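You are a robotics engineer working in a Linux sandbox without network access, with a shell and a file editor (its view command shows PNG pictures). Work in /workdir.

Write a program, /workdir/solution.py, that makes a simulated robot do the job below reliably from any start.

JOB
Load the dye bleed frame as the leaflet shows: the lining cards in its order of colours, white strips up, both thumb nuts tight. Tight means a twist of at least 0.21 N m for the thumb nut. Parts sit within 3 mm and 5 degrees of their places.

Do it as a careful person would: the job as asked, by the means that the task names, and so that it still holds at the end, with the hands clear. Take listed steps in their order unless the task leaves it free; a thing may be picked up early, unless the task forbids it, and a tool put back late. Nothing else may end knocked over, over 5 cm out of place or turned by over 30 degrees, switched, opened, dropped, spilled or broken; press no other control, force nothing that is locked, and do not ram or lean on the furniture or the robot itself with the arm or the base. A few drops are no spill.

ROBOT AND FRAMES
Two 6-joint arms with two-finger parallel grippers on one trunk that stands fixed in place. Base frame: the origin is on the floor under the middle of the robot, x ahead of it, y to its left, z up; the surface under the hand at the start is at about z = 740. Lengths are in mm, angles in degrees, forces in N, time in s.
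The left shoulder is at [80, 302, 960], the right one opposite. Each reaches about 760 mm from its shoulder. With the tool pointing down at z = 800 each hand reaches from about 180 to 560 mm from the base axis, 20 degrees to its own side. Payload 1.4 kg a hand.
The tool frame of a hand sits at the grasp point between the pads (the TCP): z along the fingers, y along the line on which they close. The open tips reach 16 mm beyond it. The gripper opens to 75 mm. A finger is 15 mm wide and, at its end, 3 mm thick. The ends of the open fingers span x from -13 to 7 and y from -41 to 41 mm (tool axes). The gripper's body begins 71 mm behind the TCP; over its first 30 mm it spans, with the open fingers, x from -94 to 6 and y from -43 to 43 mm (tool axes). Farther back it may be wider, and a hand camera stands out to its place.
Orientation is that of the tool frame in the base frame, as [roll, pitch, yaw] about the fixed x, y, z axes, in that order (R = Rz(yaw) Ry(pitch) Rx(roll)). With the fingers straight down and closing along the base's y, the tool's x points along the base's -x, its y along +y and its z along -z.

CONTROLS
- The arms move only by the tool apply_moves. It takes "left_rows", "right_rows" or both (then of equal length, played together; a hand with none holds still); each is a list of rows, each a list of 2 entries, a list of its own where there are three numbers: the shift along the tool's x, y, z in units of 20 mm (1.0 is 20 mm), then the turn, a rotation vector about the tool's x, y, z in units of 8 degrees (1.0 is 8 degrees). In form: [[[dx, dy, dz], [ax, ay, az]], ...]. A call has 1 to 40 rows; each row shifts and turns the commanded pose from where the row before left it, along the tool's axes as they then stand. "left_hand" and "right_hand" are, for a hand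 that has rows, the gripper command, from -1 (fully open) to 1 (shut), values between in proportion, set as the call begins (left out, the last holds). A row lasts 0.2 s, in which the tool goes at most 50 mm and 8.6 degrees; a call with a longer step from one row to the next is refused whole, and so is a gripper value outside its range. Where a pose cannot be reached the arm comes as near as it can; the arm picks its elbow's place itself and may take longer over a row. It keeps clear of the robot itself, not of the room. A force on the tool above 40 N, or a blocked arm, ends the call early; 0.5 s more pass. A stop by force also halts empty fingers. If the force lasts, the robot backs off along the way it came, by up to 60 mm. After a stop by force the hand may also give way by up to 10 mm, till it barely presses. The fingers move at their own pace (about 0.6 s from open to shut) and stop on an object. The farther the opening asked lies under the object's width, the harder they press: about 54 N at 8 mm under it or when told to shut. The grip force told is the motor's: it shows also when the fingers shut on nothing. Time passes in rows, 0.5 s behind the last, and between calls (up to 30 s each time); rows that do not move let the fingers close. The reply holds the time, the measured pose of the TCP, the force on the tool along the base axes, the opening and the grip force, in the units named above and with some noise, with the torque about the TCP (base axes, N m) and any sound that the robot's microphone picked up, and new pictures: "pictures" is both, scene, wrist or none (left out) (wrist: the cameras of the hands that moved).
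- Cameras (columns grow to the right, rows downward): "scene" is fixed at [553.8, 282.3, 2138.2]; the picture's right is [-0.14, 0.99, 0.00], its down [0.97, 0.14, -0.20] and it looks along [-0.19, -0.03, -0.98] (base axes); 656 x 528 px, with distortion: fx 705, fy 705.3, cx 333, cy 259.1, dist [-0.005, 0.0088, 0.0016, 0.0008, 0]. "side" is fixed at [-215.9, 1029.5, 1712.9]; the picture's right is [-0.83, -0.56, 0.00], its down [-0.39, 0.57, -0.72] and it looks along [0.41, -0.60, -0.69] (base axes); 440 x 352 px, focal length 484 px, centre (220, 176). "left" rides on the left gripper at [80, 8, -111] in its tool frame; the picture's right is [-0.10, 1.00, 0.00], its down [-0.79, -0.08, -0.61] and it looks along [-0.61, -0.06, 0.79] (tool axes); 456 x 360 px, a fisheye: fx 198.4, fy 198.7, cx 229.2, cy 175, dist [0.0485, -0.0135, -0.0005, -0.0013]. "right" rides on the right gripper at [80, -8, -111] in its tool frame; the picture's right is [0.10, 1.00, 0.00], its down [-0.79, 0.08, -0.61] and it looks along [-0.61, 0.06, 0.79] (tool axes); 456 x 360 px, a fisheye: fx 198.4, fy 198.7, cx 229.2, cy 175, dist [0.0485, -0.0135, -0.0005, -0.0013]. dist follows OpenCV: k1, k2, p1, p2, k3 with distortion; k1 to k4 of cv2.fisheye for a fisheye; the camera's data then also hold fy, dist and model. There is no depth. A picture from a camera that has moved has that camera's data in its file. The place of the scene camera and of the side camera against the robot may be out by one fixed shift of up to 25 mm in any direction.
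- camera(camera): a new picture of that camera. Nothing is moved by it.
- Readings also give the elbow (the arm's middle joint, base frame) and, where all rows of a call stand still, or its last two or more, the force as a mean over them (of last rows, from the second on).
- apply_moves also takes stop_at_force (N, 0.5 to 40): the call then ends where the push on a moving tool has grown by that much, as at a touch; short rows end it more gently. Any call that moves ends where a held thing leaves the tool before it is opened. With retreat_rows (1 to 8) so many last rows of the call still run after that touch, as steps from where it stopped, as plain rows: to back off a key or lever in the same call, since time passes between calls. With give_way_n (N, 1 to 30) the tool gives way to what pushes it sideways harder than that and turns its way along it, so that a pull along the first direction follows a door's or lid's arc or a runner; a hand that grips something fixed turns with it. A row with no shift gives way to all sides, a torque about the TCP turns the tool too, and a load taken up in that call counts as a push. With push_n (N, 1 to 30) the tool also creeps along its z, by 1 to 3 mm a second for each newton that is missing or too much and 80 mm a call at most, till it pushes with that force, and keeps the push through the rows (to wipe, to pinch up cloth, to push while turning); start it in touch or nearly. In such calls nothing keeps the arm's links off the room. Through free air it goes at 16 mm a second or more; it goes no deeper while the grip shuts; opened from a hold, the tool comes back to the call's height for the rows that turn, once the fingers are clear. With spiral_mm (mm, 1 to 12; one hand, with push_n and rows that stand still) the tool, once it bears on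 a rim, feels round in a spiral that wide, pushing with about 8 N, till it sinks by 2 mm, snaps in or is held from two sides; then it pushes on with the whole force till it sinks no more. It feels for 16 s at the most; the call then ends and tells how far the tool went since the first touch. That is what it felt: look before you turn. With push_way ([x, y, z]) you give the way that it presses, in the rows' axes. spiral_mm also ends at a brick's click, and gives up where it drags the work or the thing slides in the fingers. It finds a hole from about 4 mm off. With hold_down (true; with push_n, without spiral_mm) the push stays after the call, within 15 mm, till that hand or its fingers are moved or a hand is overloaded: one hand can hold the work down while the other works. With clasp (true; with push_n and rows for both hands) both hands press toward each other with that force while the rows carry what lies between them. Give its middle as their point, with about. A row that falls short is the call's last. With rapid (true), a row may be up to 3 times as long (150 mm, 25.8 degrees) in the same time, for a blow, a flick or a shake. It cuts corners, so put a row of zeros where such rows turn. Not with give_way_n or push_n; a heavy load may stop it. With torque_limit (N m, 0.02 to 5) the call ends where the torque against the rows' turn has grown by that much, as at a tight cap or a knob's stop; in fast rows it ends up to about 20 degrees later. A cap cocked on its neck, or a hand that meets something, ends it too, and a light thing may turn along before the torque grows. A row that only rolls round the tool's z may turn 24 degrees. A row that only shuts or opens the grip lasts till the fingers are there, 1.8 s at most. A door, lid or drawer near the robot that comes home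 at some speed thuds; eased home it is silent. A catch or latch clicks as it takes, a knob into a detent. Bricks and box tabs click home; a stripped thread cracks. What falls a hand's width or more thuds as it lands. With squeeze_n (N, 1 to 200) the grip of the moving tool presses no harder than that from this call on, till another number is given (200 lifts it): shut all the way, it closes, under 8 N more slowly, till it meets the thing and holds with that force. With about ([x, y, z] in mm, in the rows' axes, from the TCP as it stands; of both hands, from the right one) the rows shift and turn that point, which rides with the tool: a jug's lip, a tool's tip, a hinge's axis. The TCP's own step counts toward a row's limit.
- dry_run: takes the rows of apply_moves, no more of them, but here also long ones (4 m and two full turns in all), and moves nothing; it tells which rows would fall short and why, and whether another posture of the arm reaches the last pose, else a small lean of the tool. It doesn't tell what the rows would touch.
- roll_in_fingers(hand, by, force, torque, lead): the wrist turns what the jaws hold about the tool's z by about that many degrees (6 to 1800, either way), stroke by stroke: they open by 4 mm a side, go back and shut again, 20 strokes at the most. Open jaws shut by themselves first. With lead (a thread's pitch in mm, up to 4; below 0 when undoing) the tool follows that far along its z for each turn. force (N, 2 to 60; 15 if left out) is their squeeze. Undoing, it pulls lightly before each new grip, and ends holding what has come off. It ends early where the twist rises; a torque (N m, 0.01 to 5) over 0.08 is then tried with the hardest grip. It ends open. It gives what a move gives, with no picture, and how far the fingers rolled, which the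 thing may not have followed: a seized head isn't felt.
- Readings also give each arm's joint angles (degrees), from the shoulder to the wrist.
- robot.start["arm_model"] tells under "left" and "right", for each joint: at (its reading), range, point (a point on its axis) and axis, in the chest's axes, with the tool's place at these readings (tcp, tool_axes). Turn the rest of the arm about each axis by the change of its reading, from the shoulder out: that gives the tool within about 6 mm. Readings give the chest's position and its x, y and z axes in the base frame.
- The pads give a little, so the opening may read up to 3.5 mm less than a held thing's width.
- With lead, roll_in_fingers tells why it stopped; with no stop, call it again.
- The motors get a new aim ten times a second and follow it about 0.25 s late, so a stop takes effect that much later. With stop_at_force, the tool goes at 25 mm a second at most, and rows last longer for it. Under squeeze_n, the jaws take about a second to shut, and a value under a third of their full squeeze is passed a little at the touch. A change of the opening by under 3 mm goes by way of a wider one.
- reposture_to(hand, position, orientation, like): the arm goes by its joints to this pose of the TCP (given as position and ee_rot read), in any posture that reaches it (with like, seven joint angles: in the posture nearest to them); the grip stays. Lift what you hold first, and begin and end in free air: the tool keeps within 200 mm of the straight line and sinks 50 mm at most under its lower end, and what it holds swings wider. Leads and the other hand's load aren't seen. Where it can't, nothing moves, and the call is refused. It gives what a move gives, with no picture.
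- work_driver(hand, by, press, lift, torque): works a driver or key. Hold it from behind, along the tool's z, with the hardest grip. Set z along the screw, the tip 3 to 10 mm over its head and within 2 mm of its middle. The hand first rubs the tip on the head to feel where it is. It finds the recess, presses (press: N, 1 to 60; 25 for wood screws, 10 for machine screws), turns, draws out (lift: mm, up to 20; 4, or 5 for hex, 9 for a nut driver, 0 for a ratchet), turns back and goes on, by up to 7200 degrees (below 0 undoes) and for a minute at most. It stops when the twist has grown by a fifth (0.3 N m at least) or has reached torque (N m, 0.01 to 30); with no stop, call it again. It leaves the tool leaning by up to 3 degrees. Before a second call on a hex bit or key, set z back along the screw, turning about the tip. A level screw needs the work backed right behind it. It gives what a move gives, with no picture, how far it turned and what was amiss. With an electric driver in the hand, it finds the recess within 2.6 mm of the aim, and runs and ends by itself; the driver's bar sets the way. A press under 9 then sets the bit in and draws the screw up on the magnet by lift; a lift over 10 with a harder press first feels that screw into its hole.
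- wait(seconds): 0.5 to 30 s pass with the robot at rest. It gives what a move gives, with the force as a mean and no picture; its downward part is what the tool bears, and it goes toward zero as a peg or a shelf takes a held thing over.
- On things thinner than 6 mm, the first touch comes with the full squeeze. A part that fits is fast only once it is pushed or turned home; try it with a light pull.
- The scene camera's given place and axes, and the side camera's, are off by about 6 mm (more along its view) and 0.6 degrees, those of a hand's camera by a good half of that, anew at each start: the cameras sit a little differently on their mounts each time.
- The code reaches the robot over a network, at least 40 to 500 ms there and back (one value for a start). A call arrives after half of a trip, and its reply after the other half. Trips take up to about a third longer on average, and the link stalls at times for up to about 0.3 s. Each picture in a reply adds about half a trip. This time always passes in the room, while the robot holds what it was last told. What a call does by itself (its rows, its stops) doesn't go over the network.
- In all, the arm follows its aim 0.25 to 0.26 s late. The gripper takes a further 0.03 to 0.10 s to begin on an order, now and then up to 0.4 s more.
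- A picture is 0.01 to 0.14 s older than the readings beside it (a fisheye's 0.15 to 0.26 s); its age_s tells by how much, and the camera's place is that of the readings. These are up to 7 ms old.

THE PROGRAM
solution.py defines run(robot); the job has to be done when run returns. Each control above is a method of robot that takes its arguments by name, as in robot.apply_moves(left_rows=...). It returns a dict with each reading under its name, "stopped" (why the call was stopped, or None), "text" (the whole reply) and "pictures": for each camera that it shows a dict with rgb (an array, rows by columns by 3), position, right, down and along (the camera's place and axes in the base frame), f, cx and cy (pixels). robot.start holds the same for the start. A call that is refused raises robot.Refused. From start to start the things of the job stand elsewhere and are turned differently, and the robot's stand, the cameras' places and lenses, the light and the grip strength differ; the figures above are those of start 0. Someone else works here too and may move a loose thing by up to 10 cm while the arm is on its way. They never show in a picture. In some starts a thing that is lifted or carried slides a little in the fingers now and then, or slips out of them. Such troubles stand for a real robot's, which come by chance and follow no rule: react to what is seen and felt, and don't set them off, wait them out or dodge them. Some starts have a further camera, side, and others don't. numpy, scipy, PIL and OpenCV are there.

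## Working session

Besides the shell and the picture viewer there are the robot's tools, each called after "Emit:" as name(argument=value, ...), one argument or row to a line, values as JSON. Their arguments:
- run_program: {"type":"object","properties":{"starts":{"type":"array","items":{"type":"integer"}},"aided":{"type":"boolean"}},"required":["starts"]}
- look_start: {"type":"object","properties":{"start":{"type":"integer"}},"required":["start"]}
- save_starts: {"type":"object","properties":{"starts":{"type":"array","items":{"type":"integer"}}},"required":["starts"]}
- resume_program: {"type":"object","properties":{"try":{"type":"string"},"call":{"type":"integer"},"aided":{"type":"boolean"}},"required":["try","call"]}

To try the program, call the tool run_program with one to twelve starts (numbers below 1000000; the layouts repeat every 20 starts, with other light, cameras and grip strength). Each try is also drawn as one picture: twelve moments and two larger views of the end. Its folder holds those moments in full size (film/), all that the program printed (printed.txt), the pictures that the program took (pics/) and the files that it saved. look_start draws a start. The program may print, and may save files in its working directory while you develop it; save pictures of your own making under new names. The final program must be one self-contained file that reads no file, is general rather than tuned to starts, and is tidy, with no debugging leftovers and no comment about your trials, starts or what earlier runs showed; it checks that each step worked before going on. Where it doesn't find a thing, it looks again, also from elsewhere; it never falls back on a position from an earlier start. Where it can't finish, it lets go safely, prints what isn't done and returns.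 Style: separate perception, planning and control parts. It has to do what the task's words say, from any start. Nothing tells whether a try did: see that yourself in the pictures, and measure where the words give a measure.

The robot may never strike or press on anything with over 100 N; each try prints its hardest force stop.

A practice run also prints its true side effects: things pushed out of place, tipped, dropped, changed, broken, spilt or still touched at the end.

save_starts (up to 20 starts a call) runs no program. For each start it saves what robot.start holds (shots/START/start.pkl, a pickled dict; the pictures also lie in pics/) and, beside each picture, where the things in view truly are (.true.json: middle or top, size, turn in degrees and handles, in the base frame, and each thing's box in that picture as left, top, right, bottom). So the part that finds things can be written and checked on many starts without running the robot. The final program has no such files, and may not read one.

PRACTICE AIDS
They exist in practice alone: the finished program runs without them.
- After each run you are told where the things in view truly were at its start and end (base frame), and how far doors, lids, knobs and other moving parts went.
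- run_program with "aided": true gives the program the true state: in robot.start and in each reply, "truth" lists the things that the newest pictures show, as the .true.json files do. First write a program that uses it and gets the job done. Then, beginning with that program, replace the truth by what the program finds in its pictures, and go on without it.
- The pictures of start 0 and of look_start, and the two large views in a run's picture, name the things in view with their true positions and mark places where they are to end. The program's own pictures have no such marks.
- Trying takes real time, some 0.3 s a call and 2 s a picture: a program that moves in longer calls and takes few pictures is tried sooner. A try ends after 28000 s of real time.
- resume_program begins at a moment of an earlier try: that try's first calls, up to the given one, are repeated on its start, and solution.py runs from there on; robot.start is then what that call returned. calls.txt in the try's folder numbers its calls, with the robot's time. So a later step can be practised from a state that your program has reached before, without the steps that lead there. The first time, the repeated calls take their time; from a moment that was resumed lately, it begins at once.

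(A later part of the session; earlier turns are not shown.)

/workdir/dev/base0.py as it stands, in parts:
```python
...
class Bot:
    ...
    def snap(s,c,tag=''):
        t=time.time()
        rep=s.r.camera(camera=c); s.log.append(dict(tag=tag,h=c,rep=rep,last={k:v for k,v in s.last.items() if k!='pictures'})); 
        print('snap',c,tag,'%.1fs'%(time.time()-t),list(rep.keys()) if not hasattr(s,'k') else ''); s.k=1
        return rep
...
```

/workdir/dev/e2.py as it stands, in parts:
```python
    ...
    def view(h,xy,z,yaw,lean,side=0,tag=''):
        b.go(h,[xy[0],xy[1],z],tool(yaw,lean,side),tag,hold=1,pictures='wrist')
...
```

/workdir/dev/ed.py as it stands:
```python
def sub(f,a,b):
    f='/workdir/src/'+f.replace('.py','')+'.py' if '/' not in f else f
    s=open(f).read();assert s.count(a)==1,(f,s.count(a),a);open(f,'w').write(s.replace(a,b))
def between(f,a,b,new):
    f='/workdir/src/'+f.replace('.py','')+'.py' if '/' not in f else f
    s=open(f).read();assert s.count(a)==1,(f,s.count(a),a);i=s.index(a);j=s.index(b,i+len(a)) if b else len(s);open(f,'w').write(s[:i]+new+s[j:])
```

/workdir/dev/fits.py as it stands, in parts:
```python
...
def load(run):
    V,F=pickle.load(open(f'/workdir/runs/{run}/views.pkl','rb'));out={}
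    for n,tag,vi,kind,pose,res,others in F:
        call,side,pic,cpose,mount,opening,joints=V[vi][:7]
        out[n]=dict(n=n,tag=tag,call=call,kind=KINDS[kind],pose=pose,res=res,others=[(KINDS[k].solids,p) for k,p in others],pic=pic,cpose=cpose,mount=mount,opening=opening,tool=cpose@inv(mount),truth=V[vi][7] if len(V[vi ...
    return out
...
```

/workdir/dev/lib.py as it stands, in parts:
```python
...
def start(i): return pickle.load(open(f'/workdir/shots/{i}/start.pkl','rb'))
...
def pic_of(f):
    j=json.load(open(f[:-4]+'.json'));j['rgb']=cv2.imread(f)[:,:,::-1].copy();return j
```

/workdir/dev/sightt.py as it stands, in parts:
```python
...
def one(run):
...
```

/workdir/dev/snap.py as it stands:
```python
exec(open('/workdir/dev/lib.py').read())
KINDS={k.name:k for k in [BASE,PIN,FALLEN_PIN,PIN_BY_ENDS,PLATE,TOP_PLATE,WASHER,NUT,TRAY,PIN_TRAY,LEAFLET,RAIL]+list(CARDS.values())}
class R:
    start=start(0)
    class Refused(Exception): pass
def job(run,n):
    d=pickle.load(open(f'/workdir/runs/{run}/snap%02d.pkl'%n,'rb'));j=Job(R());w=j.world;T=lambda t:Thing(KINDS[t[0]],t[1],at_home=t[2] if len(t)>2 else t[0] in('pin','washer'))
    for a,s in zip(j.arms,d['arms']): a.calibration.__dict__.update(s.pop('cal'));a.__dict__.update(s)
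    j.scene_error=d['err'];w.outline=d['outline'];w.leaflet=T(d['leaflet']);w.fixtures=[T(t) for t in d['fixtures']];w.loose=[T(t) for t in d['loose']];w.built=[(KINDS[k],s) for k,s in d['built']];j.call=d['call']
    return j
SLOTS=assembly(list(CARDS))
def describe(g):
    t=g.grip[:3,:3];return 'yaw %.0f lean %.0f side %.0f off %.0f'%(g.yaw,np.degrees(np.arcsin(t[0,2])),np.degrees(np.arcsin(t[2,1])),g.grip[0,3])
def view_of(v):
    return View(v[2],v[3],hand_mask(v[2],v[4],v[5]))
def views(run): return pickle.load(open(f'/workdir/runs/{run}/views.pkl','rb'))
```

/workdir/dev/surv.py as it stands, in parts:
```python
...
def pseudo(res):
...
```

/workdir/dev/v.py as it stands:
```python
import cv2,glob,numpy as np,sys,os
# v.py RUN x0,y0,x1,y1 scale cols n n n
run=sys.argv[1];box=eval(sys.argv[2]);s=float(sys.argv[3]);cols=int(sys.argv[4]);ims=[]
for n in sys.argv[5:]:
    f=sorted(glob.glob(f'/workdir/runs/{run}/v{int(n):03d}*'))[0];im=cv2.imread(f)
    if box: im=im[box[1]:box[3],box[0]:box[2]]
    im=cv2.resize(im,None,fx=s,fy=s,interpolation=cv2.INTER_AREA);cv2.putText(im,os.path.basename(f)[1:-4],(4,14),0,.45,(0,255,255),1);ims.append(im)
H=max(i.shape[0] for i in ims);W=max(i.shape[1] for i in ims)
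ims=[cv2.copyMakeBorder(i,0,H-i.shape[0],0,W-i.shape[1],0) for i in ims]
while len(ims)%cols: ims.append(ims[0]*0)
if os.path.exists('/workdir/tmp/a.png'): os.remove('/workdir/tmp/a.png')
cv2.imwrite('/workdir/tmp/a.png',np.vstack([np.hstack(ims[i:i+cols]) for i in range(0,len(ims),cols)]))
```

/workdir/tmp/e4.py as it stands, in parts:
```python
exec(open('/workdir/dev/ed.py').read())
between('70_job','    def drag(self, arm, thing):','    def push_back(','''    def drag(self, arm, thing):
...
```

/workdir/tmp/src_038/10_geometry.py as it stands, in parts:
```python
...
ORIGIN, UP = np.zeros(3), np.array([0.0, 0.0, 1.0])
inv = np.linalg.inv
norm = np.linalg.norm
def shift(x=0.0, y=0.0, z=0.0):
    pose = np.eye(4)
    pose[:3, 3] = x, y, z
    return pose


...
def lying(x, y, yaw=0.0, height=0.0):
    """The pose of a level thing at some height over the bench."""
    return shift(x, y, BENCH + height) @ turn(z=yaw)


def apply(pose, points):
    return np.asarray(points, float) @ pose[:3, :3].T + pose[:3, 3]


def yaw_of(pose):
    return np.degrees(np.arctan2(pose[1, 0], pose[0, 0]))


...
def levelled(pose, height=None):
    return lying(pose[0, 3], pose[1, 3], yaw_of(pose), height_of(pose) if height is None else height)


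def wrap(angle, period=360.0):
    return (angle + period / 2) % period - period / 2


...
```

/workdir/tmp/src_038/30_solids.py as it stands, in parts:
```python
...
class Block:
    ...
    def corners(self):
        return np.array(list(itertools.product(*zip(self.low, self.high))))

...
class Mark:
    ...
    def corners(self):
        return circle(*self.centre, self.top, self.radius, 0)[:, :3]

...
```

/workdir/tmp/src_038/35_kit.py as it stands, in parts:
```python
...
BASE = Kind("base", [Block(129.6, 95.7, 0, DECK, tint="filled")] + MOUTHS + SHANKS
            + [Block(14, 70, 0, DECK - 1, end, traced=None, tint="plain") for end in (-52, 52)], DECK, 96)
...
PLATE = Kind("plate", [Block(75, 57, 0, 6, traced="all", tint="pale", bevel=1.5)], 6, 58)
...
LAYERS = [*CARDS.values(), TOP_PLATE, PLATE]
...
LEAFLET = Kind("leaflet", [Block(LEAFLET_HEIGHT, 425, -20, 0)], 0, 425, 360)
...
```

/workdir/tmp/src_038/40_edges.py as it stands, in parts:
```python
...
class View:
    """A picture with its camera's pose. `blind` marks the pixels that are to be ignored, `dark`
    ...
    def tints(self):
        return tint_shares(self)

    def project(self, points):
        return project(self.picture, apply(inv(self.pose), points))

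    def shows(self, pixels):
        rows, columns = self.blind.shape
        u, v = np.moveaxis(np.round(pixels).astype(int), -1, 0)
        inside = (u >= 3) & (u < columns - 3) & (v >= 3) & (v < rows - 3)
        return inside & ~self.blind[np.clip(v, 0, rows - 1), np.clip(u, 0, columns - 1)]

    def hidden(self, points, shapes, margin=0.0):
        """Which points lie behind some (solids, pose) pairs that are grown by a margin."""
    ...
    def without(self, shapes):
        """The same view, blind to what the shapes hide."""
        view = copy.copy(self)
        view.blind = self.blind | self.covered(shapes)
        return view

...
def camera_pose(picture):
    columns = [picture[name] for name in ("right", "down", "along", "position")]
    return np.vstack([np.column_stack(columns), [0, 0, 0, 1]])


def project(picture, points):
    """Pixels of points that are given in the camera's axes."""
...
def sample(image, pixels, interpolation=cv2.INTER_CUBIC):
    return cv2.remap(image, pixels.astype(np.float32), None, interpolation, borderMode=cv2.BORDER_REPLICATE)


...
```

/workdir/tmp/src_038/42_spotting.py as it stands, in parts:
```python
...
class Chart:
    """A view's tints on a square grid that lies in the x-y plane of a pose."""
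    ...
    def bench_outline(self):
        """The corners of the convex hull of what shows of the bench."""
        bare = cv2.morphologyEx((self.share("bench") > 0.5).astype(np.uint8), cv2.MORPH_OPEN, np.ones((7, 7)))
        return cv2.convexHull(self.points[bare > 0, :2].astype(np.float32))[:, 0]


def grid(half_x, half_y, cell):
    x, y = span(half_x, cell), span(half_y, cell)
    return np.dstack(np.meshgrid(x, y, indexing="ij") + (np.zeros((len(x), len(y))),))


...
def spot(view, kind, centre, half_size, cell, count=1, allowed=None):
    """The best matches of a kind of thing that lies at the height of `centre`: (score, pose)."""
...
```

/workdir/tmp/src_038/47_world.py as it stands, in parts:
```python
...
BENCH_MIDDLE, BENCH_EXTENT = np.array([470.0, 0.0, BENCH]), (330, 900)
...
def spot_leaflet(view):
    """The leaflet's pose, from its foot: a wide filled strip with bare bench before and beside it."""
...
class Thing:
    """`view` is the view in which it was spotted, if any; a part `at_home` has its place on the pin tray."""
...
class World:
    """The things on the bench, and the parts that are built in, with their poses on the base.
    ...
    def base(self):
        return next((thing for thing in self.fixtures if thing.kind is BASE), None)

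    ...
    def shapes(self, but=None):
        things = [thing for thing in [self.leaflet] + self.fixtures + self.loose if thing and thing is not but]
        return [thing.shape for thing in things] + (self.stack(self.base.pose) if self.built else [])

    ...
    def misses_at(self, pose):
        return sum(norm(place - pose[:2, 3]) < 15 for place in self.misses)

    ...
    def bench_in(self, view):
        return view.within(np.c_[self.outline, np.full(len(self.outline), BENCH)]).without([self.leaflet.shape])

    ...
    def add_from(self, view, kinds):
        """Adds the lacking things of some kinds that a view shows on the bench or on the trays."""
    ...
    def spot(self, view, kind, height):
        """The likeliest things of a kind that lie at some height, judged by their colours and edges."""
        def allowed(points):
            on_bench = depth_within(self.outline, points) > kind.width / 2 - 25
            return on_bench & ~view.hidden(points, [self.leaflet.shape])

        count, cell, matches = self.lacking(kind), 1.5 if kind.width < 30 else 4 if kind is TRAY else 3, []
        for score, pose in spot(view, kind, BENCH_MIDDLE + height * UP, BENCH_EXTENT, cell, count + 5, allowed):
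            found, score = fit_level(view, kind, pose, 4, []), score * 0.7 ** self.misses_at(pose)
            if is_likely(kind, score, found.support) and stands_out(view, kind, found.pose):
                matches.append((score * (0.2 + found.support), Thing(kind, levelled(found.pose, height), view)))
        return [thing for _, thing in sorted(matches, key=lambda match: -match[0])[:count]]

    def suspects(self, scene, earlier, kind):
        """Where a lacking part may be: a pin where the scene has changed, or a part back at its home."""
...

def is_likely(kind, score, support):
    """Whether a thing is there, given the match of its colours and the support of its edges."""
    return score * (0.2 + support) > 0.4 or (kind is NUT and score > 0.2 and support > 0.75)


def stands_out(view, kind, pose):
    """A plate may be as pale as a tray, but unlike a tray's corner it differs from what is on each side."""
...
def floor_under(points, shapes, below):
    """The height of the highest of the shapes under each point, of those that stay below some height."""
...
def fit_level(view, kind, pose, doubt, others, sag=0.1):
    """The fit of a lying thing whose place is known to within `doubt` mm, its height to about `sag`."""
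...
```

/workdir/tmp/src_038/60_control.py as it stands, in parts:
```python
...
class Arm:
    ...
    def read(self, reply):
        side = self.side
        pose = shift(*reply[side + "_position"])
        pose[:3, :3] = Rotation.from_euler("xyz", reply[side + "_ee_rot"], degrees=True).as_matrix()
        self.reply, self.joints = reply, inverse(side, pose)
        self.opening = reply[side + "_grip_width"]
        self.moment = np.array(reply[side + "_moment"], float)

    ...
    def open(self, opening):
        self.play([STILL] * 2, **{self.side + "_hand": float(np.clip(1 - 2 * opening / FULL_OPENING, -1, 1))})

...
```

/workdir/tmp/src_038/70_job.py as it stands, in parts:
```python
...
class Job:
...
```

View /workdir/tmp/a.png

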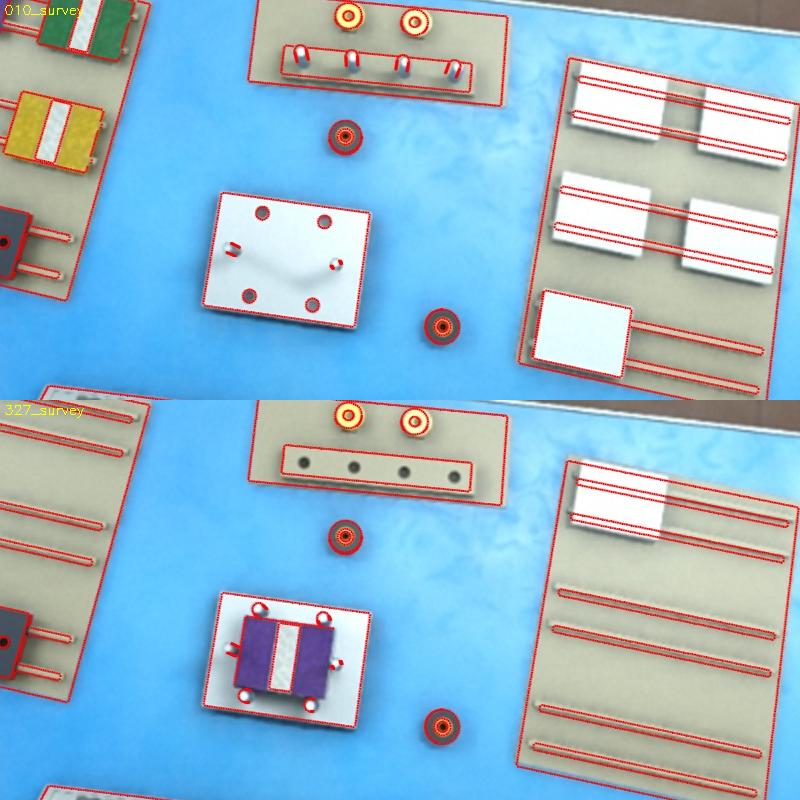

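```bash
cd /workdir && cat src/42_spotting.py; sed -n 1,110p src/40_edges.py; cat dev/surv.py
```

```text
# ======================================================================================
# Perception: spotting things by their colours, in a picture redrawn as seen from above.
# ======================================================================================

# Each tint as log(red / green), log(blue / green) and log(brightness / the bench's).
PALETTE = [("bench", -0.75, 0.28, 0.0), ("bench", -0.42, 0.20, 0.2), ("bench", -0.85, 0.30, -0.4),
           ("tan", 0.02, -0.16, 0.25), ("tan", 0.04, -0.20, -0.1), ("tan", 0.05, -0.22, -0.4),
           ("tan", 0.28, -0.17, -0.4), ("pale", -0.03, -0.03, 0.45), ("pale", -0.06, 0.01, 0.0),
           ("dark", -0.05, 0.03, -0.8), ("dark", -0.45, 0.22, -0.8),
           ("yellow", 0.15, -0.58, 0.0), ("yellow", 0.12, -0.45, -0.5), ("yellow", 0.02, -0.33, 0.5),
           ("red", 0.62, 0.02, -0.55), ("green", -0.52, -0.36, -0.55), ("purple", 0.24, 0.48, -0.75)]
TINTS = sorted({entry[0] for entry in PALETTE})
MIXTURES = {"filled": set(TINTS) - {"bench"}, "plain": {"pale", "tan"}, "bright": {"pale", "tan", "yellow"},
            "steel": {"pale", "dark"}}
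SHADING = {"pale": 0.6, "dark": -0.6}


def tint_shares(view):
    """For each tint and mixture, a one in the pixels whose colour is nearest to it; and the colour
    itself in the palette's terms."""
    red, green, blue = np.moveaxis(cv2.GaussianBlur(view.rgb.astype(np.float32), (0, 0), 0.6) + 4, -1, 0)
    colour = np.log(np.dstack([red / green, blue / green, 0.3 * red + 0.59 * green + 0.11 * blue]))
    bench = colour[(blue > 1.5 * red) & (green > 1.2 * red) & (blue > 70)]
    _, cast, brightness = np.median(bench, axis=0) - PALETTE[0][1:] if len(bench) > 500 else (0, 0, np.log(140))
    colour -= np.float32([0, np.clip(cast, -0.06, 0.06), brightness])
    nearest = np.argmin([norm((colour - entry[1:]) * [1, 1, 0.4], axis=2) for entry in PALETTE], axis=0)
    labels = np.array([TINTS.index(entry[0]) for entry in PALETTE])[nearest]
    shares = {tint: (labels == index).astype(np.float32) for index, tint in enumerate(TINTS)}
    mixtures = {name: sum(shares[tint] for tint in tints) for name, tints in MIXTURES.items()}
    return {**shares, **mixtures, "not steel": 1 - mixtures["steel"], "colour": colour, "shade": colour[..., 2]}


def compared(view, earlier):
    """A fixed camera's view in which all counts as steel that has changed since an earlier picture.
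    Changes of hue count most, since those of brightness may be shadows."""
    now, then = (np.log(cv2.GaussianBlur(picture["rgb"].astype(np.float32), (0, 0), 0.6) + 20)
                 for picture in (view.picture, earlier))
    change = now - then - np.median(now - then, axis=(0, 1))
    steel = (6 * norm(change - 0.75 * change.mean(axis=2, keepdims=True), axis=2) - 0.4).clip(0, 1)
    view = copy.copy(view)
    view.tints = {**view.tints, "steel": steel, "not steel": 1 - steel}
    return view


class Chart:
    """A view's tints on a square grid that lies in the x-y plane of a pose."""

    def __init__(self, view, pose, half_size, cell):
        self.view, self.cell = view, cell
        self.points = apply(pose, grid(*half_size, cell))
        self.pixels = view.project(self.points)
        self.seen = view.shows(self.pixels)

    def share(self, tint):
        return sample(self.view.tints[tint], self.pixels, cv2.INTER_LINEAR) * self.seen

    def bench_outline(self):
        """The corners of the convex hull of what shows of the bench."""
        bare = cv2.morphologyEx((self.share("bench") > 0.5).astype(np.uint8), cv2.MORPH_OPEN, np.ones((7, 7)))
        return cv2.convexHull(self.points[bare > 0, :2].astype(np.float32))[:, 0]


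def grid(half_x, half_y, cell):
    x, y = span(half_x, cell), span(half_y, cell)
    return np.dstack(np.meshgrid(x, y, indexing="ij") + (np.zeros((len(x), len(y))),))


def depth_within(corners, points):
    """How far points lie inside a convex outline."""
    along = unit(np.roll(corners, -1, axis=0) - corners)
    inward = np.c_[-along[:, 1], along[:, 0]]
    return (points[..., :2] @ inward.T - (corners * inward).sum(axis=1)).min(axis=-1)


def stencils(solids, yaw, cell):
    """Weights for the mean over each tint of a thing, and for the mean over a band around it."""
    radius = max(solid.reach for solid in solids) + 5 * cell + 4
    points = apply(turn(z=-yaw), grid(radius, radius, cell))
    painted = np.full(points.shape[:2], "", object)
    for solid in solids:
        if solid.tint:
            painted[solid.covers(points)] = solid.tint
    distance = cv2.distanceTransform((painted == "").astype(np.uint8), cv2.DIST_L2, 3) * cell
    areas = {tint: painted == tint for tint in set(painted.ravel()) - {""}}
    areas["around"] = (distance > 1.5 * cell) & (distance < 3 * cell + 4)
    return {name: (area / area.sum()).astype(np.float32) for name, area in areas.items()}


def spot(view, kind, centre, half_size, cell, count=1, allowed=None):
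    """The best matches of a kind of thing that lies at the height of `centre`: (score, pose)."""
    chart, body = Chart(view, shift(*centre[:2], centre[2] + kind.face), half_size, cell), kind.solids[0]
    shares = {solid.tint: chart.share(solid.tint) for solid in kind.solids if solid.tint}
    shade = chart.share("shade").clip(-1.0, 0.6)
    best, best_yaw = np.zeros(shade.shape), np.zeros(shade.shape)
    for yaw in [0.0] if kind.is_round else np.arange(0.0, kind.period, 4.0):
        weights = stencils(kind.solids, yaw, cell)
        around = weights.pop("around")
        score = mean_by(shares[body.tint] + SHADING.get(body.tint, 0.0) * shade, weights.pop(body.tint) - around)
        for tint, inside in weights.items():
            score *= 0.3 + 0.7 * np.sqrt(mean_by(shares[tint], inside).clip(0))
        best_yaw[score > best] = yaw
        best = np.maximum(best, score)
    if allowed is not None:
        best *= allowed(chart.points)
    found = []
    for _ in range(count):
        at = np.unravel_index(best.argmax(), best.shape)
        found.append((best[at], lying(*chart.points[at][:2], best_yaw[at], centre[2] - BENCH)))
        best[norm(chart.points - chart.points[at], axis=2) < max(0.9 * kind.width, body.reach)] = 0
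    return found


def mean_by(image, weights):
    return cv2.filter2D(image, -1, weights, borderType=cv2.BORDER_CONSTANT)


# ======================================================================================
# Perception: pictures, and the fitting of outlines to their edges.
# ======================================================================================

EDGE_NOISE = 0.45
FAINTEST_EDGE = 0.03
LEAST_SUPPORT = 0.55


class View:
    """A picture with its camera's pose. `blind` marks the pixels that are to be ignored, `dark`
    those in which anything shows lighter than its background."""

    def __init__(self, picture, pose, blind=None):
        self.picture, self.pose = picture, pose
        self.rgb = picture["rgb"]
        self.light = cv2.GaussianBlur((self.rgb.astype(np.float32) / 255) ** 2.2, (0, 0), 0.6)
        self.dark = np.zeros(self.rgb.shape[:2], bool)
        self.blind = self.dark if blind is None else blind

    def tints(self):
        return tint_shares(self)

    def project(self, points):
        return project(self.picture, apply(inv(self.pose), points))

    def shows(self, pixels):
        rows, columns = self.blind.shape
        u, v = np.moveaxis(np.round(pixels).astype(int), -1, 0)
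        inside = (u >= 3) & (u < columns - 3) & (v >= 3) & (v < rows - 3)
        return inside & ~self.blind[np.clip(v, 0, rows - 1), np.clip(u, 0, columns - 1)]

    def hidden(self, points, shapes, margin=0.0):
        """Which points lie behind some (solids, pose) pairs that are grown by a margin."""
        hidden = np.zeros(points[..., 0].size, bool)
        for solids, pose in shapes:
            eye, local = apply(inv(pose), self.pose[:3, 3]), apply(inv(pose), points.reshape(-1, 3))
            for solid in solids:
                hidden |= hides(solid, eye, local, margin)
        return hidden.reshape(points.shape[:-1])

    def covered(self, shapes):
        """The pixels that some shapes cover."""
        mask = np.zeros(self.blind.shape, np.uint8)
        for solids, pose in shapes:
            for solid in solids:
                pixels = self.project(apply(pose, solid.corners()))
                cv2.fillConvexPoly(mask, cv2.convexHull(np.round(pixels).astype(np.int32)), 1)
        return mask > 0

    def without(self, shapes):
        """The same view, blind to what the shapes hide."""
        view = copy.copy(self)
        view.blind = self.blind | self.covered(shapes)
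        return view

    def against(self, holes):
        """The same view, knowing of some dark holes and blind to their rims."""
        view = copy.copy(self)
        view.dark = self.covered(holes)
        view.blind = self.blind | (cv2.dilate(view.dark.astype(np.uint8), np.ones((5, 5), np.uint8)) > view.dark)
        return view

    def within(self, corners):
        """The same view, blind to what lies outside the convex hull of some points."""
        view, mask = copy.copy(self), np.zeros(self.blind.shape, np.uint8)
        cv2.fillConvexPoly(mask, cv2.convexHull(np.round(self.project(corners)).astype(np.int32)), 1)
        view.blind = self.blind | (cv2.dilate(mask, np.ones((7, 7), np.uint8)) == 0)
        return view

    def contrast(self, pixels, normals, offsets, tones):
        """The change of light across edges, sampled along their normals at the given offsets."""
        across = np.r_[offsets - 0.5, offsets + 0.5]
        values = sample(self.light, pixels[:, None] + across[None, :, None] * normals[:, None])
        inner, outer = np.split(values, 2, axis=1)
        size = norm(inner - outer, axis=2)
        right_way = (inner - outer).sum(axis=2) * tones[:, None] >= 0
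        return size * right_way, np.sqrt((inner + outer).mean(axis=2).clip(0) + 0.04)

    def edges(self, pixels, normals, tones, radius):
        """Where edges lie along each normal, and how strong they are (0 where there is none)."""
        offsets, (u, v) = np.arange(-radius - 0.5, radius + 0.51, 0.25), np.round(pixels).astype(int).T
        tones = np.where(self.dark[v, u], 1, tones)
        size, level = self.contrast(pixels, normals, offsets, tones)
        before, here, after = size[:, :-4], size[:, 2:-2], size[:, 4:]
        peak = (here >= size[:, 1:-3]) & (here > size[:, 3:-1]) & (before > 0) & (after > 0)
        refined = 0.25 * (after - before) / np.maximum(2 * here - before - after, 1e-6)
        strength = here / level[:, 2:-2]
        return offsets[2:-2] + refined.clip(-0.3, 0.3), strength * (peak & (strength > FAINTEST_EDGE))


def camera_pose(picture):
    columns = [picture[name] for name in ("right", "down", "along", "position")]
    return np.vstack([np.column_stack(columns), [0, 0, 0, 1]])


def project(picture, points):
    """Pixels of points that are given in the camera's axes."""
    x, y, z = np.moveaxis(points, -1, 0)
    k = picture.get("dist", np.zeros(5))
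    if picture.get("model") == "fisheye":
        radius = np.hypot(x, y) + 1e-9
        angle = np.minimum(np.arctan2(radius, z), 1.4)
        scale = angle * np.polyval([k[3], k[2], k[1], k[0], 1.0], angle ** 2) / radius
        x, y = x * scale, y * scale
    else:
        x, y = x / np.maximum(z, 1.0), y / np.maximum(z, 1.0)
        square = np.minimum(x * x + y * y, 2.0)
        scale = np.polyval([k[4], k[1], k[0], 1.0], square)
import sys,os,collections
ARGS=sys.argv[1:];__name__0=__name__;__name__='x'
exec(open('/workdir/dev/tint.py').read())
def truth(i):
    T={}
    for f in glob.glob(f'/workdir/shots/{i}/pics/*.true.json'):
        for t in json.load(open(f))['things']: T[t['name'],tuple(t['centre'])]=t
    return list(T.values())
def name_of(t):
    n=t['name']
    return {'frame base':'base','acrylic plate':'plate'}.get(n,n.replace('lining ',''))
def scene_view(i):
    R.start=start(i);j=Job(R());p=R.start['pictures']['scene']
    return View(p,camera_pose(p)).without([s for a in j.arms for s in a.shapes()])
__name__=__name__0
def one(i):
    cv2.setNumThreads(1)
    v=scene_view(i);w=World();w.survey(v);T=truth(i)
    F=[t for t in w.fixtures+w.loose if not t.at_home]
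    d=[np.array(t['centre'][:2])-f.pose[:2,3] for f in F for t in T if name_of(t)==f.kind.name and f.kind.name!='plate']
    off=np.median(d,0) if d else np.zeros(2)
    return i,[(f.kind.name,f.pose[:2,3]+off,yaw_of(f.pose)) for f in F],off
def pseudo(res):
    P={}
    for L in range(20):
        P[L]=[(name_of(t),np.array(t['centre'][:2]),t['yaw']) for t in truth(L) if name_of(t) in KINDS]
        for n in('top plate','thumb nut','tray','pin tray'):
            C=[x for i,o,_ in res if i%20==L for x in o if x[0]==n]
            for _ in range(KIT[KINDS[n]]):
                if not C: break
                b=max(C,key=lambda a:sum(norm(a[1]-c[1])<15 for c in C));near=[c for c in C if norm(b[1]-c[1])<15]
                P[L].append((n,np.median([c[1] for c in near],0),b[2]));C=[c for c in C if norm(b[1]-c[1])>25]
    return P
IDS=sorted(int(x) for x in os.listdir('/workdir/shots'))
if __name__=='__main__':
    import multiprocessing as mp
    ids=[int(a) for a in ARGS] or IDS
    res=mp.Pool(2).map(one,ids);pickle.dump(res,open('/workdir/tmp/surv.pkl','wb'));G=collections.Counter();M=collections.Counter()
    if not os.path.exists('/workdir/tmp/pseudo.pkl'): pickle.dump(pseudo(res),open('/workdir/tmp/pseudo.pkl','wb'))
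    P=pickle.load(open('/workdir/tmp/pseudo.pkl','rb'))
    for i,out,off in res:
        same=lambda a,b:a[0]==b[0] and norm(a[1]-b[1])<20 and (KINDS[a[0]].is_round or abs(wrap(a[2]-b[2],KINDS[a[0]].period))<12)
        g=[f[0] for f in out if not any(same(f,t) for t in P[i%20])];m=[t for t in P[i%20] if not any(same(f,t) for f in out)]
        if m:
            v=scene_view(i);m=[t[0] for t in m if v.shows(v.project(apply(lying(*(t[1]-off),t[2],8),KINDS[t[0]].solids[0].corners()))).mean()>.99]
        G.update(g);M.update(m)
        if g or m: print(i,'ghost',g,'missed',m)
    print('ghosts',dict(G),'missed',dict(M))
```

```bash
cd /workdir && ls runs/038_start7005/pics | head; cat > dev/pl1.py <<'EOF'
exec(open('/workdir/dev/snap.py').read())
def contrasts(view,kind,pose):
    half = kind.half
    chart = Chart(view, pose @ shift(z=kind.face), half + 12, 2)
    local, colour = apply(inv(pose), chart.points)[..., :2], sample(view.tints["colour"], chart.pixels)
    inside = chart.seen & (np.abs(local) < half - 4).all(axis=2)
    if inside.sum()<20: return None
    contrast = norm((colour - np.median(colour[inside], axis=0)) * [1, 1, 0.6], axis=2)
    sides = [chart.seen & (sign * local[..., axis] > half[axis] + 4) for axis in (0, 1) for sign in (1, -1)]
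    return np.array([np.median(contrast[side]) if side.sum()>10 else 9 for side in sides]),np.median(colour[inside], axis=0),np.median(colour[sides[2]],axis=0)
if __name__=='__main__':
    run=sys.argv[1];j=job(run,0);w=j.world
    f=sorted(glob.glob(f'/workdir/runs/{run}/pics/*scene.png'))[0];p=pic_of(f);v=w.bench_in(View(p,camera_pose(p)@j.scene_error))
    v=v.without([t.shape for t in w.loose if t.kind is not PLATE]+[w.base.shape])
    for score,pose in spot(v,PLATE,BENCH_MIDDLE+12*UP,BENCH_EXTENT,3,9):
        fo=fit_level(v,PLATE,pose,4,[]);print(pose[:2,3],'%.2f %.2f'%(score,fo.support),is_likely(PLATE,score,fo.support),contrasts(v,PLATE,fo.pose))
EOF
python3 dev/pl1.py 038_start7005; cat tmp/e1.py | grep -n "stands_out" | head -3
```

```text
000_left.json
000_left.png
000_right.json
000_right.png
000_scene.json
000_scene.png
000_side.json
000_side.png
007_scene.json
007_scene.png
[497. 384.] 1.13 0.97 True (array([0.3 , 0.36, 0.24, 0.6 ]), array([-0.1 , -0.01,  0.45], dtype=float32), array([-0.03, -0.12,  0.11], dtype=float32))
[254. 378.] 1.00 0.56 True (array([0.31, 9.  , 0.2 , 0.52]), array([-0.09,  0.01, -0.16], dtype=float32), array([-0.13,  0.05, -0.47], dtype=float32))
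[398. 396.] 0.90 1.00 True (array([0.24, 0.36, 0.2 , 0.28]), array([-0.04, -0.02,  0.48], dtype=float32), array([-0.04, -0.1 ,  0.18], dtype=float32))
[407. 507.] 0.89 0.98 True (array([0.25, 0.33, 0.19, 0.27]), array([-0.06, -0.02,  0.48], dtype=float32), array([-0.04, -0.1 ,  0.19], dtype=float32))
[308. 519.] 0.77 0.97 True (array([0.28, 0.33, 0.46, 0.27]), array([ 0.  , -0.02,  0.49], dtype=float32), array([-0.4 ,  0.15,  0.24], dtype=float32))
[299. 453.] 0.45 0.63 False (array([0.17, 0.45, 0.4 , 0.08]), array([-0.03, -0.04,  0.22], dtype=float32), array([-0.38,  0.13,  0.24], dtype=float32))
[ 314. -183.] 0.36 0.30 False (array([0.03, 0.04, 0.51, 0.1 ]), array([-0.04, -0.1 ,  0.03], dtype=float32), array([-0.12,  0.04, -0.78], dtype=float32))
[320. 291.] 0.30 0.36 False (array([0.09, 0.75, 0.49, 0.45]), array([-0.53,  0.26, -0.05], dtype=float32), array([-0.24,  0.09, -0.62], dtype=float32))
[404. 453.] 0.28 0.44 False (array([0.17, 0.17, 0.06, 0.1 ]), array([-0.04, -0.04,  0.2 ], dtype=float32), array([-0.04, -0.1 ,  0.21], dtype=float32))
48:                matches''','''            if is_likely(kind, score, found.support) and stands_out(view, kind, found.pose):
52:        return found if is_supported and stands_out(view.without(others), kind, found.pose) else None
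54:sub('47_world','''def floor_under(''','''def stands_out(view, kind, pose):
```

```bash
cd /workdir && sed -i "s/pics\/\*scene.png'))\[0\]/pics\/*scene.png'))[1]/" dev/pl1.py && python3 dev/pl1.py 038_start7005; python3 - <<'EOF'
import cv2,glob
f=sorted(glob.glob('/workdir/runs/038_start7005/pics/*scene.png'))
import numpy as np
cv2.imwrite('/workdir/tmp/a.png',np.hstack([cv2.imread(x)[150:] for x in f[:2]]))
EOF
```

```text
[497. 387.] 0.90 0.90 True (array([0.29, 0.32, 0.22, 0.61]), array([-0.09,  0.  ,  0.39], dtype=float32), array([-0.03, -0.1 ,  0.09], dtype=float32))
[410. 519.] 0.75 0.46 True (array([0.16, 0.22, 0.02, 0.33]), array([-0.02,  0.  ,  0.41], dtype=float32), array([-0.03,  0.  ,  0.41], dtype=float32))
[311. 531.] 0.73 0.44 True (array([0.47, 0.2 , 0.  , 0.39]), array([-0.  ,  0.  ,  0.42], dtype=float32), array([-0.  ,  0.  ,  0.41], dtype=float32))
[299. 378.] 0.73 0.61 True (array([0.42, 0.17, 0.46, 0.01]), array([-0.  ,  0.  ,  0.42], dtype=float32), array([-0.41,  0.17,  0.17], dtype=float32))
[398. 369.] 0.72 0.63 True (array([0.16, 0.22, 0.49, 0.02]), array([-0.02,  0.  ,  0.41], dtype=float32), array([-0.44,  0.18,  0.15], dtype=float32))
[401. 423.] 0.46 0.34 False (array([0.07, 0.04, 0.1 , 0.14]), array([-0.03, -0.05,  0.2 ], dtype=float32), array([-0.03, -0.02,  0.21], dtype=float32))
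[302. 432.] 0.45 0.34 False (array([0.1 , 0.39, 0.13, 0.11]), array([-0.03,  0.  ,  0.24], dtype=float32), array([-0.06,  0.  ,  0.19], dtype=float32))
[290. 201.] 0.31 0.61 False (array([0.08, 0.14, 0.05, 0.58]), array([-0.03, -0.1 ,  0.04], dtype=float32), array([-0.02, -0.11,  0.09], dtype=float32))
[500. 333.] 0.27 0.26 False (array([0.21, 0.53, 0.39, 0.56]), array([-0.17,  0.05,  0.06], dtype=float32), array([-0.53,  0.19,  0.1 ], dtype=float32))
```

View /workdir/tmp/a.png

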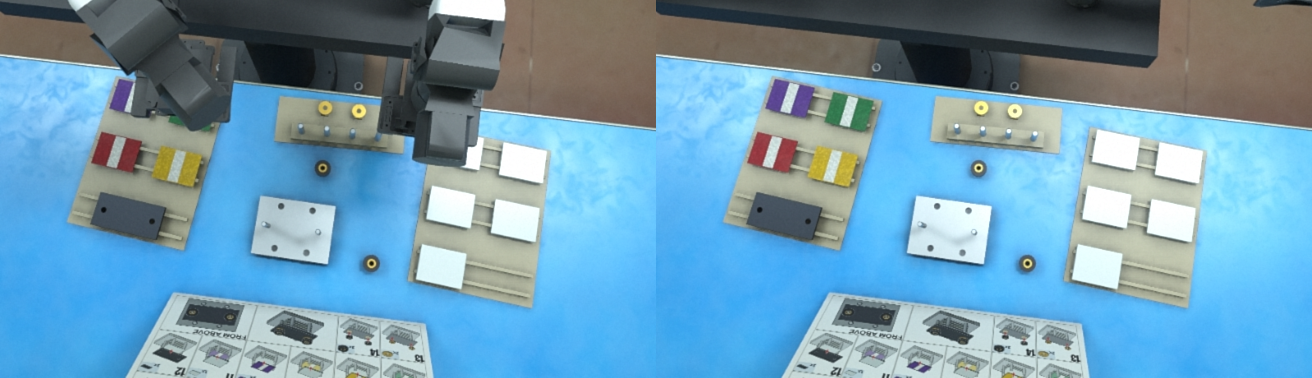

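```bash
cd /workdir && python3 dev/v.py 038_start7005 None 0.6 2 12 13 14 15
```

```text
(no output)
```

View /workdir/tmp/a.png

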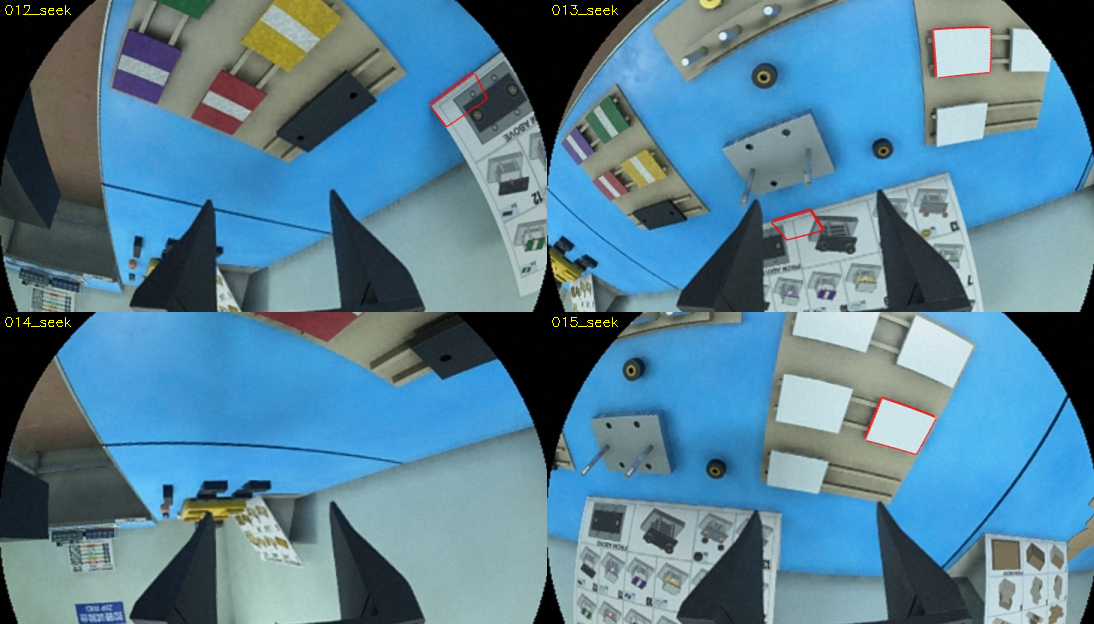

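```bash
cd /workdir && cat > dev/pl2.py <<'EOF'
exec(open('/workdir/dev/snap.py').read())
f=sorted(glob.glob(f'/workdir/runs/038_start7005/pics/*scene.png'))[1];p=pic_of(f);v=View(p,camera_pose(p))
t=v.tints;c=t['colour']
box=(slice(260,470),slice(390,570))
ims=[v.rgb[box][:,:,::-1],np.dstack([t['pale'],t['tan'],t['dark']])[box]*255]+[np.dstack([((c[...,k]-o)*g+128).clip(0,255)]*3)[box] for k,o,g in((0,0,800),(1,-.05,800),(2,.2,400))]
cv2.imwrite('/workdir/tmp/a.png',cv2.resize(np.hstack(ims).astype(np.uint8),None,fx=1.5,fy=1.5))
for u,vv in((490,330),(520,335),(450,330),(480,385),(500,440),(460,300),(520,310)): print((u,vv),v.rgb[vv,u],c[vv,u])
EOF
python3 dev/pl2.py
```

```text
(490, 330) [205 212 193] [-0.03 -0.09  0.22]
(520, 335) [182 189 172] [-0.04 -0.09  0.1 ]
(450, 330) [197 204 188] [-0.04 -0.08  0.18]
(480, 385) [192 199 177] [-0.03 -0.11  0.15]
(500, 440) [191 196 174] [-0.02 -0.12  0.09]
(460, 300) [255 255 255] [-0.    0.    0.42]
(520, 310) [255 255 255] [-0.    0.    0.42]
```

View /workdir/tmp/a.png

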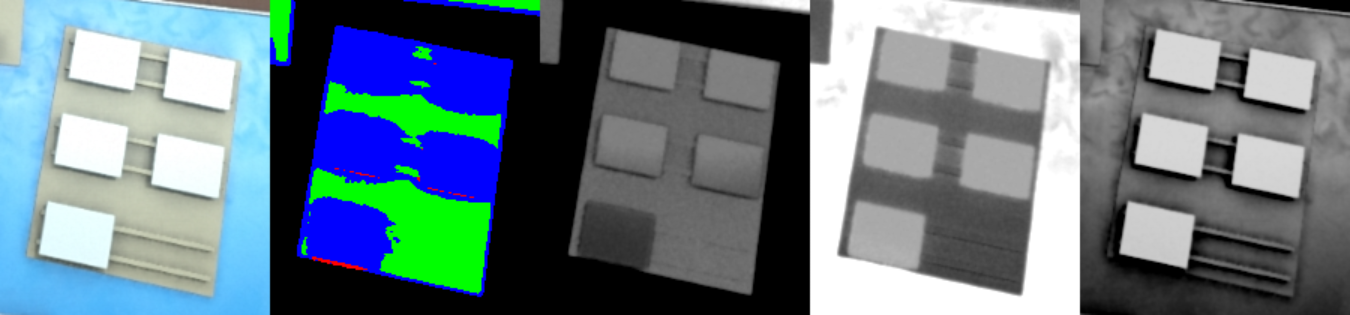

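```bash
cd /workdir && cat > tmp/e5.py <<'EOF'
exec(open('/workdir/dev/ed.py').read())
between('47_world','def stands_out(','def floor_under(','')
sub('42_spotting','''def mean_by(image, weights):''','''def standing_out(view, kind, pose, doubt=0.0):
    """By how much an oblong thing differs in colour from the most similar of its four flanks,
    where that is most within `doubt` mm of a pose: (contrast, pose)."""
    chart = Chart(view, pose @ shift(z=kind.face), kind.half + 12 + doubt, 2)
    seen = chart.seen[..., None].astype(np.float32)
    colour = np.dstack([sample(view.tints["colour"], chart.pixels) * np.float32([1, 1, 0.6]) * seen, seen])
    local = grid(*kind.half + 12, 2)[..., :2]
    areas = [(np.abs(local) < kind.half - 3).all(axis=2)]
    areas += [sign * local[..., axis] > kind.half[axis] + 3 for axis in (0, 1) for sign in (1, -1)]
    sums = np.array([mean_by(colour, area.astype(np.float32)) for area in areas])
    means, counts = sums[..., :3] / sums[..., 3:].clip(1), sums[..., 3]
    contrast = np.where(counts[1:] > 10, norm(means[1:] - means[0], axis=-1), 1.0).min(axis=0) * (counts[0] > 20)
    offsets = apply(inv(pose), chart.points)[..., :2]
    at = np.unravel_index((contrast * (np.abs(offsets) < doubt + 1).all(axis=2)).argmax(), contrast.shape)
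    return contrast[at] * (np.abs(offsets[at]).max() < doubt + 1), pose @ shift(*offsets[at])


def mean_by(image, weights):''')
sub('47_world','''def is_likely(kind''','''def stands_out(view, kind, pose):
    """A plate may be as pale as a tray, but unlike a tray's corner it differs from what is on each side."""
    return kind is not PLATE or standing_out(view, kind, pose)[0] > 0.115


def is_likely(kind''')
sub('47_world','''            found, score = fit_level(view, kind, pose, 4, []), score * 0.7 ** self.misses_at(pose)
''','''            starts = [pose] + [standing_out(view, kind, pose, 30)[1]] * (kind is PLATE)
            found = max((fit_level(view, kind, start, 4, []) for start in starts), key=lambda one: one.support)
            score *= 0.7 ** self.misses_at(found.pose)
''')
sub('47_world','''            return on_bench & ~view.hidden(points, [self.leaflet.shape])''','''            return on_bench & ~view.hidden(2 * points - view.pose[:3, 3], [self.leaflet.shape])''')
EOF
python3 tmp/e5.py; python3 dev/lint.py; sed -n '/    def spot(self/,/    def suspects/p' src/47_world.py
```

```text
undefined set()
unused set()
unknown attrs set()
unread attrs set()
long [] lines 2585
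    def spot(self, view, kind, height):
        """The likeliest things of a kind that lie at some height, judged by their colours and edges."""
        def allowed(points):
            on_bench = depth_within(self.outline, points) > kind.width / 2 - 25
            return on_bench & ~view.hidden(2 * points - view.pose[:3, 3], [self.leaflet.shape])

        count, cell, matches = self.lacking(kind), 1.5 if kind.width < 30 else 4 if kind is TRAY else 3, []
        for score, pose in spot(view, kind, BENCH_MIDDLE + height * UP, BENCH_EXTENT, cell, count + 5, allowed):
            starts = [pose] + [standing_out(view, kind, pose, 30)[1]] * (kind is PLATE)
            found = max((fit_level(view, kind, start, 4, []) for start in starts), key=lambda one: one.support)
            score *= 0.7 ** self.misses_at(found.pose)
            if is_likely(kind, score, found.support) and stands_out(view, kind, found.pose):
                matches.append((score * (0.2 + found.support), Thing(kind, levelled(found.pose, height), view)))
        return [thing for _, thing in sorted(matches, key=lambda match: -match[0])[:count]]

    def suspects(self, scene, earlier, kind):
```

```bash
cd /workdir && cat > tmp/e6.py <<'EOF'
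exec(open('/workdir/dev/ed.py').read())
between('47_world','''            starts = [pose] + [standing''','''    def suspects(''','''            pose = standing_out(view, kind, pose, 30)[1] if kind is PLATE else pose
            found, score = fit_level(view, kind, pose, 4, []), score * 0.7 ** self.misses_at(pose)
            if is_likely(kind, score, found.support) and stands_out(view, kind, found.pose):
                matches.append((score * (0.2 + found.support), Thing(kind, levelled(found.pose, height), view)))
        things = [thing for _, thing in sorted(matches, key=lambda match: -match[0])]
        return [thing for rank, thing in enumerate(things) if not any(map(thing.is_over, things[:rank]))][:count]

''')
between('42_spotting','''    offsets = apply(inv(pose), chart.points)[..., :2]''','''def mean_by''','''    offsets = apply(inv(pose), chart.points)[..., :2]
    near = (np.abs(offsets) < doubt + 1).all(axis=2)
    return contrast[near].max(), pose @ shift(*offsets[near][contrast[near].argmax()])


''')
EOF
python3 tmp/e6.py; python3 dev/lint.py
cat > dev/pl3.py <<'EOF'
# plates in parked scene pictures of runs + shots: count found / ghost against truth
exec(open('/workdir/dev/snap.py').read())
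import os,collections
P=pickle.load(open('/workdir/tmp/pseudo.pkl','rb'))
def one(a):
    cv2.setNumThreads(1)
    if a.startswith('runs'):
        i=int(a.split('start')[1]);f=sorted(glob.glob(f'/workdir/{a}/pics/*scene.png'))
        if len(f)<2: return []
        p=pic_of(f[1]);v=View(p,camera_pose(p))
    else:
        i=int(a);R.start=start(i);j=Job(R());p=R.start['pictures']['scene'];v=View(p,camera_pose(p)).without([s for a_ in j.arms for s in a_.shapes()])
    w=World();w.outline = Chart(v, shift(*BENCH_MIDDLE), BENCH_EXTENT, 4).bench_outline();w.leaflet = Thing(LEAFLET, spot_leaflet(v));v=w.bench_in(v)
    w.add_from(v,[BASE])
    if not w.base: return []
    T=P[i%20];b=[t for t in T if t[0]=='base'][0];off=b[1]-w.base.pose[:2,3]
    if norm(off)>45: return []
    for t in T:
        if t[0] in KINDS and KINDS[t[0]] in LAYERS and t[0]!='plate': w.loose.append(Thing(KINDS[t[0]],lying(*(t[1]-off),t[2],12)))
    w.add_from(v,[PLATE]);F=[t for t in w.loose if t.kind is PLATE];TP=[t for t in T if t[0]=='plate']
    same=lambda f,t:norm(f.pose[:2,3]+off-t[1])<14 and abs(wrap(yaw_of(f.pose)-t[2],180))<12
    vis=lambda t:v.shows(v.project(apply(lying(*(t[1]-off),t[2],12),PLATE.solids[0].corners()))).mean()>.99
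    out=[(a,'ghost',f.pose[:2,3].round(),round(float(standing_out(v,PLATE,f.pose)[0]),3)) for f in F if not any(same(f,t) for t in TP)]
    out+=[(a,'missed',(t[1]-off).round()) for t in TP if vis(t) and not any(same(f,t) for f in F)]
    out+=[(a,'ok',float(standing_out(v,PLATE,f.pose)[0])) for f in F if any(same(f,t) for t in TP)]
    return out
import multiprocessing as mp
A=sorted(x[9:] for x in glob.glob('/workdir/runs/0[23][0-9]_start*') if os.path.exists(x+'/snap00.pkl'))+sorted(os.listdir('/workdir/shots'))
r=sum(mp.Pool(2).map(one,A),[])
for x in r:
    if x[1]!='ok': print(x)
print(len(A),collections.Counter(x[1] for x in r),np.percentile([x[2] for x in r if x[1]=='ok'],[0,1,5,50]))
EOF
time python3 dev/pl3.py
```

```text
undefined set()
unused set()
unknown attrs set()
unread attrs set()
long [] lines 2585
('runs/020_start1008', 'ghost', array([316., 584.]), 0.337)
('runs/020_start1008', 'missed', array([323., 571.]))
('runs/020_start1012', 'ghost', array([328., 594.]), 0.313)
('runs/020_start1012', 'missed', array([333., 580.]))
('runs/022_start1', 'ghost', array([405., 631.]), 0.281)
('runs/022_start1', 'missed', array([400., 617.]))
('runs/022_start16', 'missed', array([372., 432.]))
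('runs/022_start8', 'ghost', array([445., 589.]), 0.255)
('runs/022_start8', 'ghost', array([341., 583.]), 0.334)
('runs/022_start8', 'missed', array([344., 565.]))
('runs/022_start8', 'missed', array([443., 572.]))
('runs/025_start2014', 'ghost', array([417., 661.]), 0.287)
('runs/025_start2014', 'ghost', array([315., 677.]), 0.282)
('runs/025_start2014', 'missed', array([312., 663.]))
('runs/025_start2014', 'missed', array([411., 647.]))
('runs/026_start2014', 'ghost', array([417., 661.]), 0.287)
('runs/026_start2014', 'ghost', array([315., 677.]), 0.282)
('runs/026_start2014', 'missed', array([312., 663.]))
('runs/026_start2014', 'missed', array([411., 647.]))
('runs/029_start5008', 'ghost', array([326., 579.]), 0.45)
('runs/029_start5008', 'ghost', array([429., 586.]), 0.277)
('runs/029_start5008', 'missed', array([335., 565.]))
('runs/029_start5008', 'missed', array([434., 572.]))
('runs/029_start5009', 'missed', array([442., 422.]))
('runs/032_start6001', 'missed', array([388., 496.]))
('runs/032_start6001', 'missed', array([397., 606.]))
('runs/032_start6001', 'missed', array([488., 488.]))
('runs/032_start6001', 'missed', array([497., 598.]))
('runs/032_start6013', 'ghost', array([329., 572.]), 0.225)
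('runs/032_start6013', 'ghost', array([338., 456.]), 0.141)
('runs/032_start6013', 'missed', array([350., 445.]))
('runs/032_start6013', 'missed', array([343., 555.]))
('runs/032_start6013', 'missed', array([449., 452.]))
('runs/032_start6013', 'missed', array([549., 458.]))
('runs/032_start6013', 'missed', array([442., 561.]))
('runs/038_start7005', 'missed', array([317., 387.]))
('runs/038_start7005', 'missed', array([327., 497.]))
('runs/038_start7005', 'missed', array([416., 378.]))
('runs/038_start7005', 'missed', array([426., 488.]))
('1033', 'ghost', array([344., 393.]), 0.249)
('1034', 'ghost', array([272., 519.]), 0.194)
('13', 'ghost', array([337., 589.]), 0.35)
('24', 'ghost', array([394., 395.]), 0.207)
('26', 'ghost', array([349., 542.]), 0.209)
('3', 'ghost', array([476., 539.]), 0.22)
('3001', 'ghost', array([393., 641.]), 0.267)
('3001', 'missed', array([396., 627.]))
('3008', 'ghost', array([430., 593.]), 0.253)
('3008', 'ghost', array([326., 586.]), 0.323)
('3008', 'missed', array([334., 570.]))
('3008', 'missed', array([433., 577.]))
('3009', 'missed', array([534., 438.]))
('3019', 'ghost', array([422., 436.]), 0.261)
('39', 'ghost', array([627., 443.]), 0.288)
('39', 'missed', array([620., 429.]))
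('4001', 'ghost', array([394., 516.]), 0.214)
('4001', 'ghost', array([505., 508.]), 0.23)
('4010', 'ghost', array([424., 497.]), 0.153)
('4010', 'missed', array([431., 503.]))
('5', 'ghost', array([ 467., -141.]), 0.11)
('5008', 'ghost', array([326., 579.]), 0.445)
('5008', 'ghost', array([429., 586.]), 0.282)
('5008', 'missed', array([335., 565.]))
('5008', 'missed', array([434., 572.]))
('5009', 'missed', array([442., 422.]))
('5011', 'ghost', array([320., 595.]), 0.297)
('6003', 'ghost', array([371., 670.]), 0.322)
('6003', 'missed', array([374., 656.]))
('6005', 'ghost', array([385., 348.]), 0.296)
('6006', 'ghost', array([463., 529.]), 0.244)
('6013', 'ghost', array([329., 572.]), 0.225)
('6013', 'ghost', array([338., 456.]), 0.156)
('6013', 'missed', array([342., 555.]))
('6013', 'missed', array([448., 452.]))
('6013', 'missed', array([548., 458.]))
('6013', 'missed', array([441., 561.]))
('6014', 'ghost', array([291., 655.]), 0.24)
('6016', 'ghost', array([389., 564.]), 0.305)
('6016', 'ghost', array([492., 564.]), 0.215)
('6016', 'missed', array([393., 550.]))
('6016', 'missed', array([493., 549.]))
('6019', 'ghost', array([453., 544.]), 0.258)
('7', 'ghost', array([443., 633.]), 0.263)
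('8', 'ghost', array([445., 589.]), 0.257)
('8', 'ghost', array([341., 583.]), 0.329)
('8', 'missed', array([344., 565.]))
('8', 'missed', array([443., 572.]))
238 Counter({'ok': 1015, 'missed': 44, 'ghost': 43}) [0.13 0.17 0.2  0.27]
real	4m40.133s
user	8m53.112s
sys	0m12.827s
```

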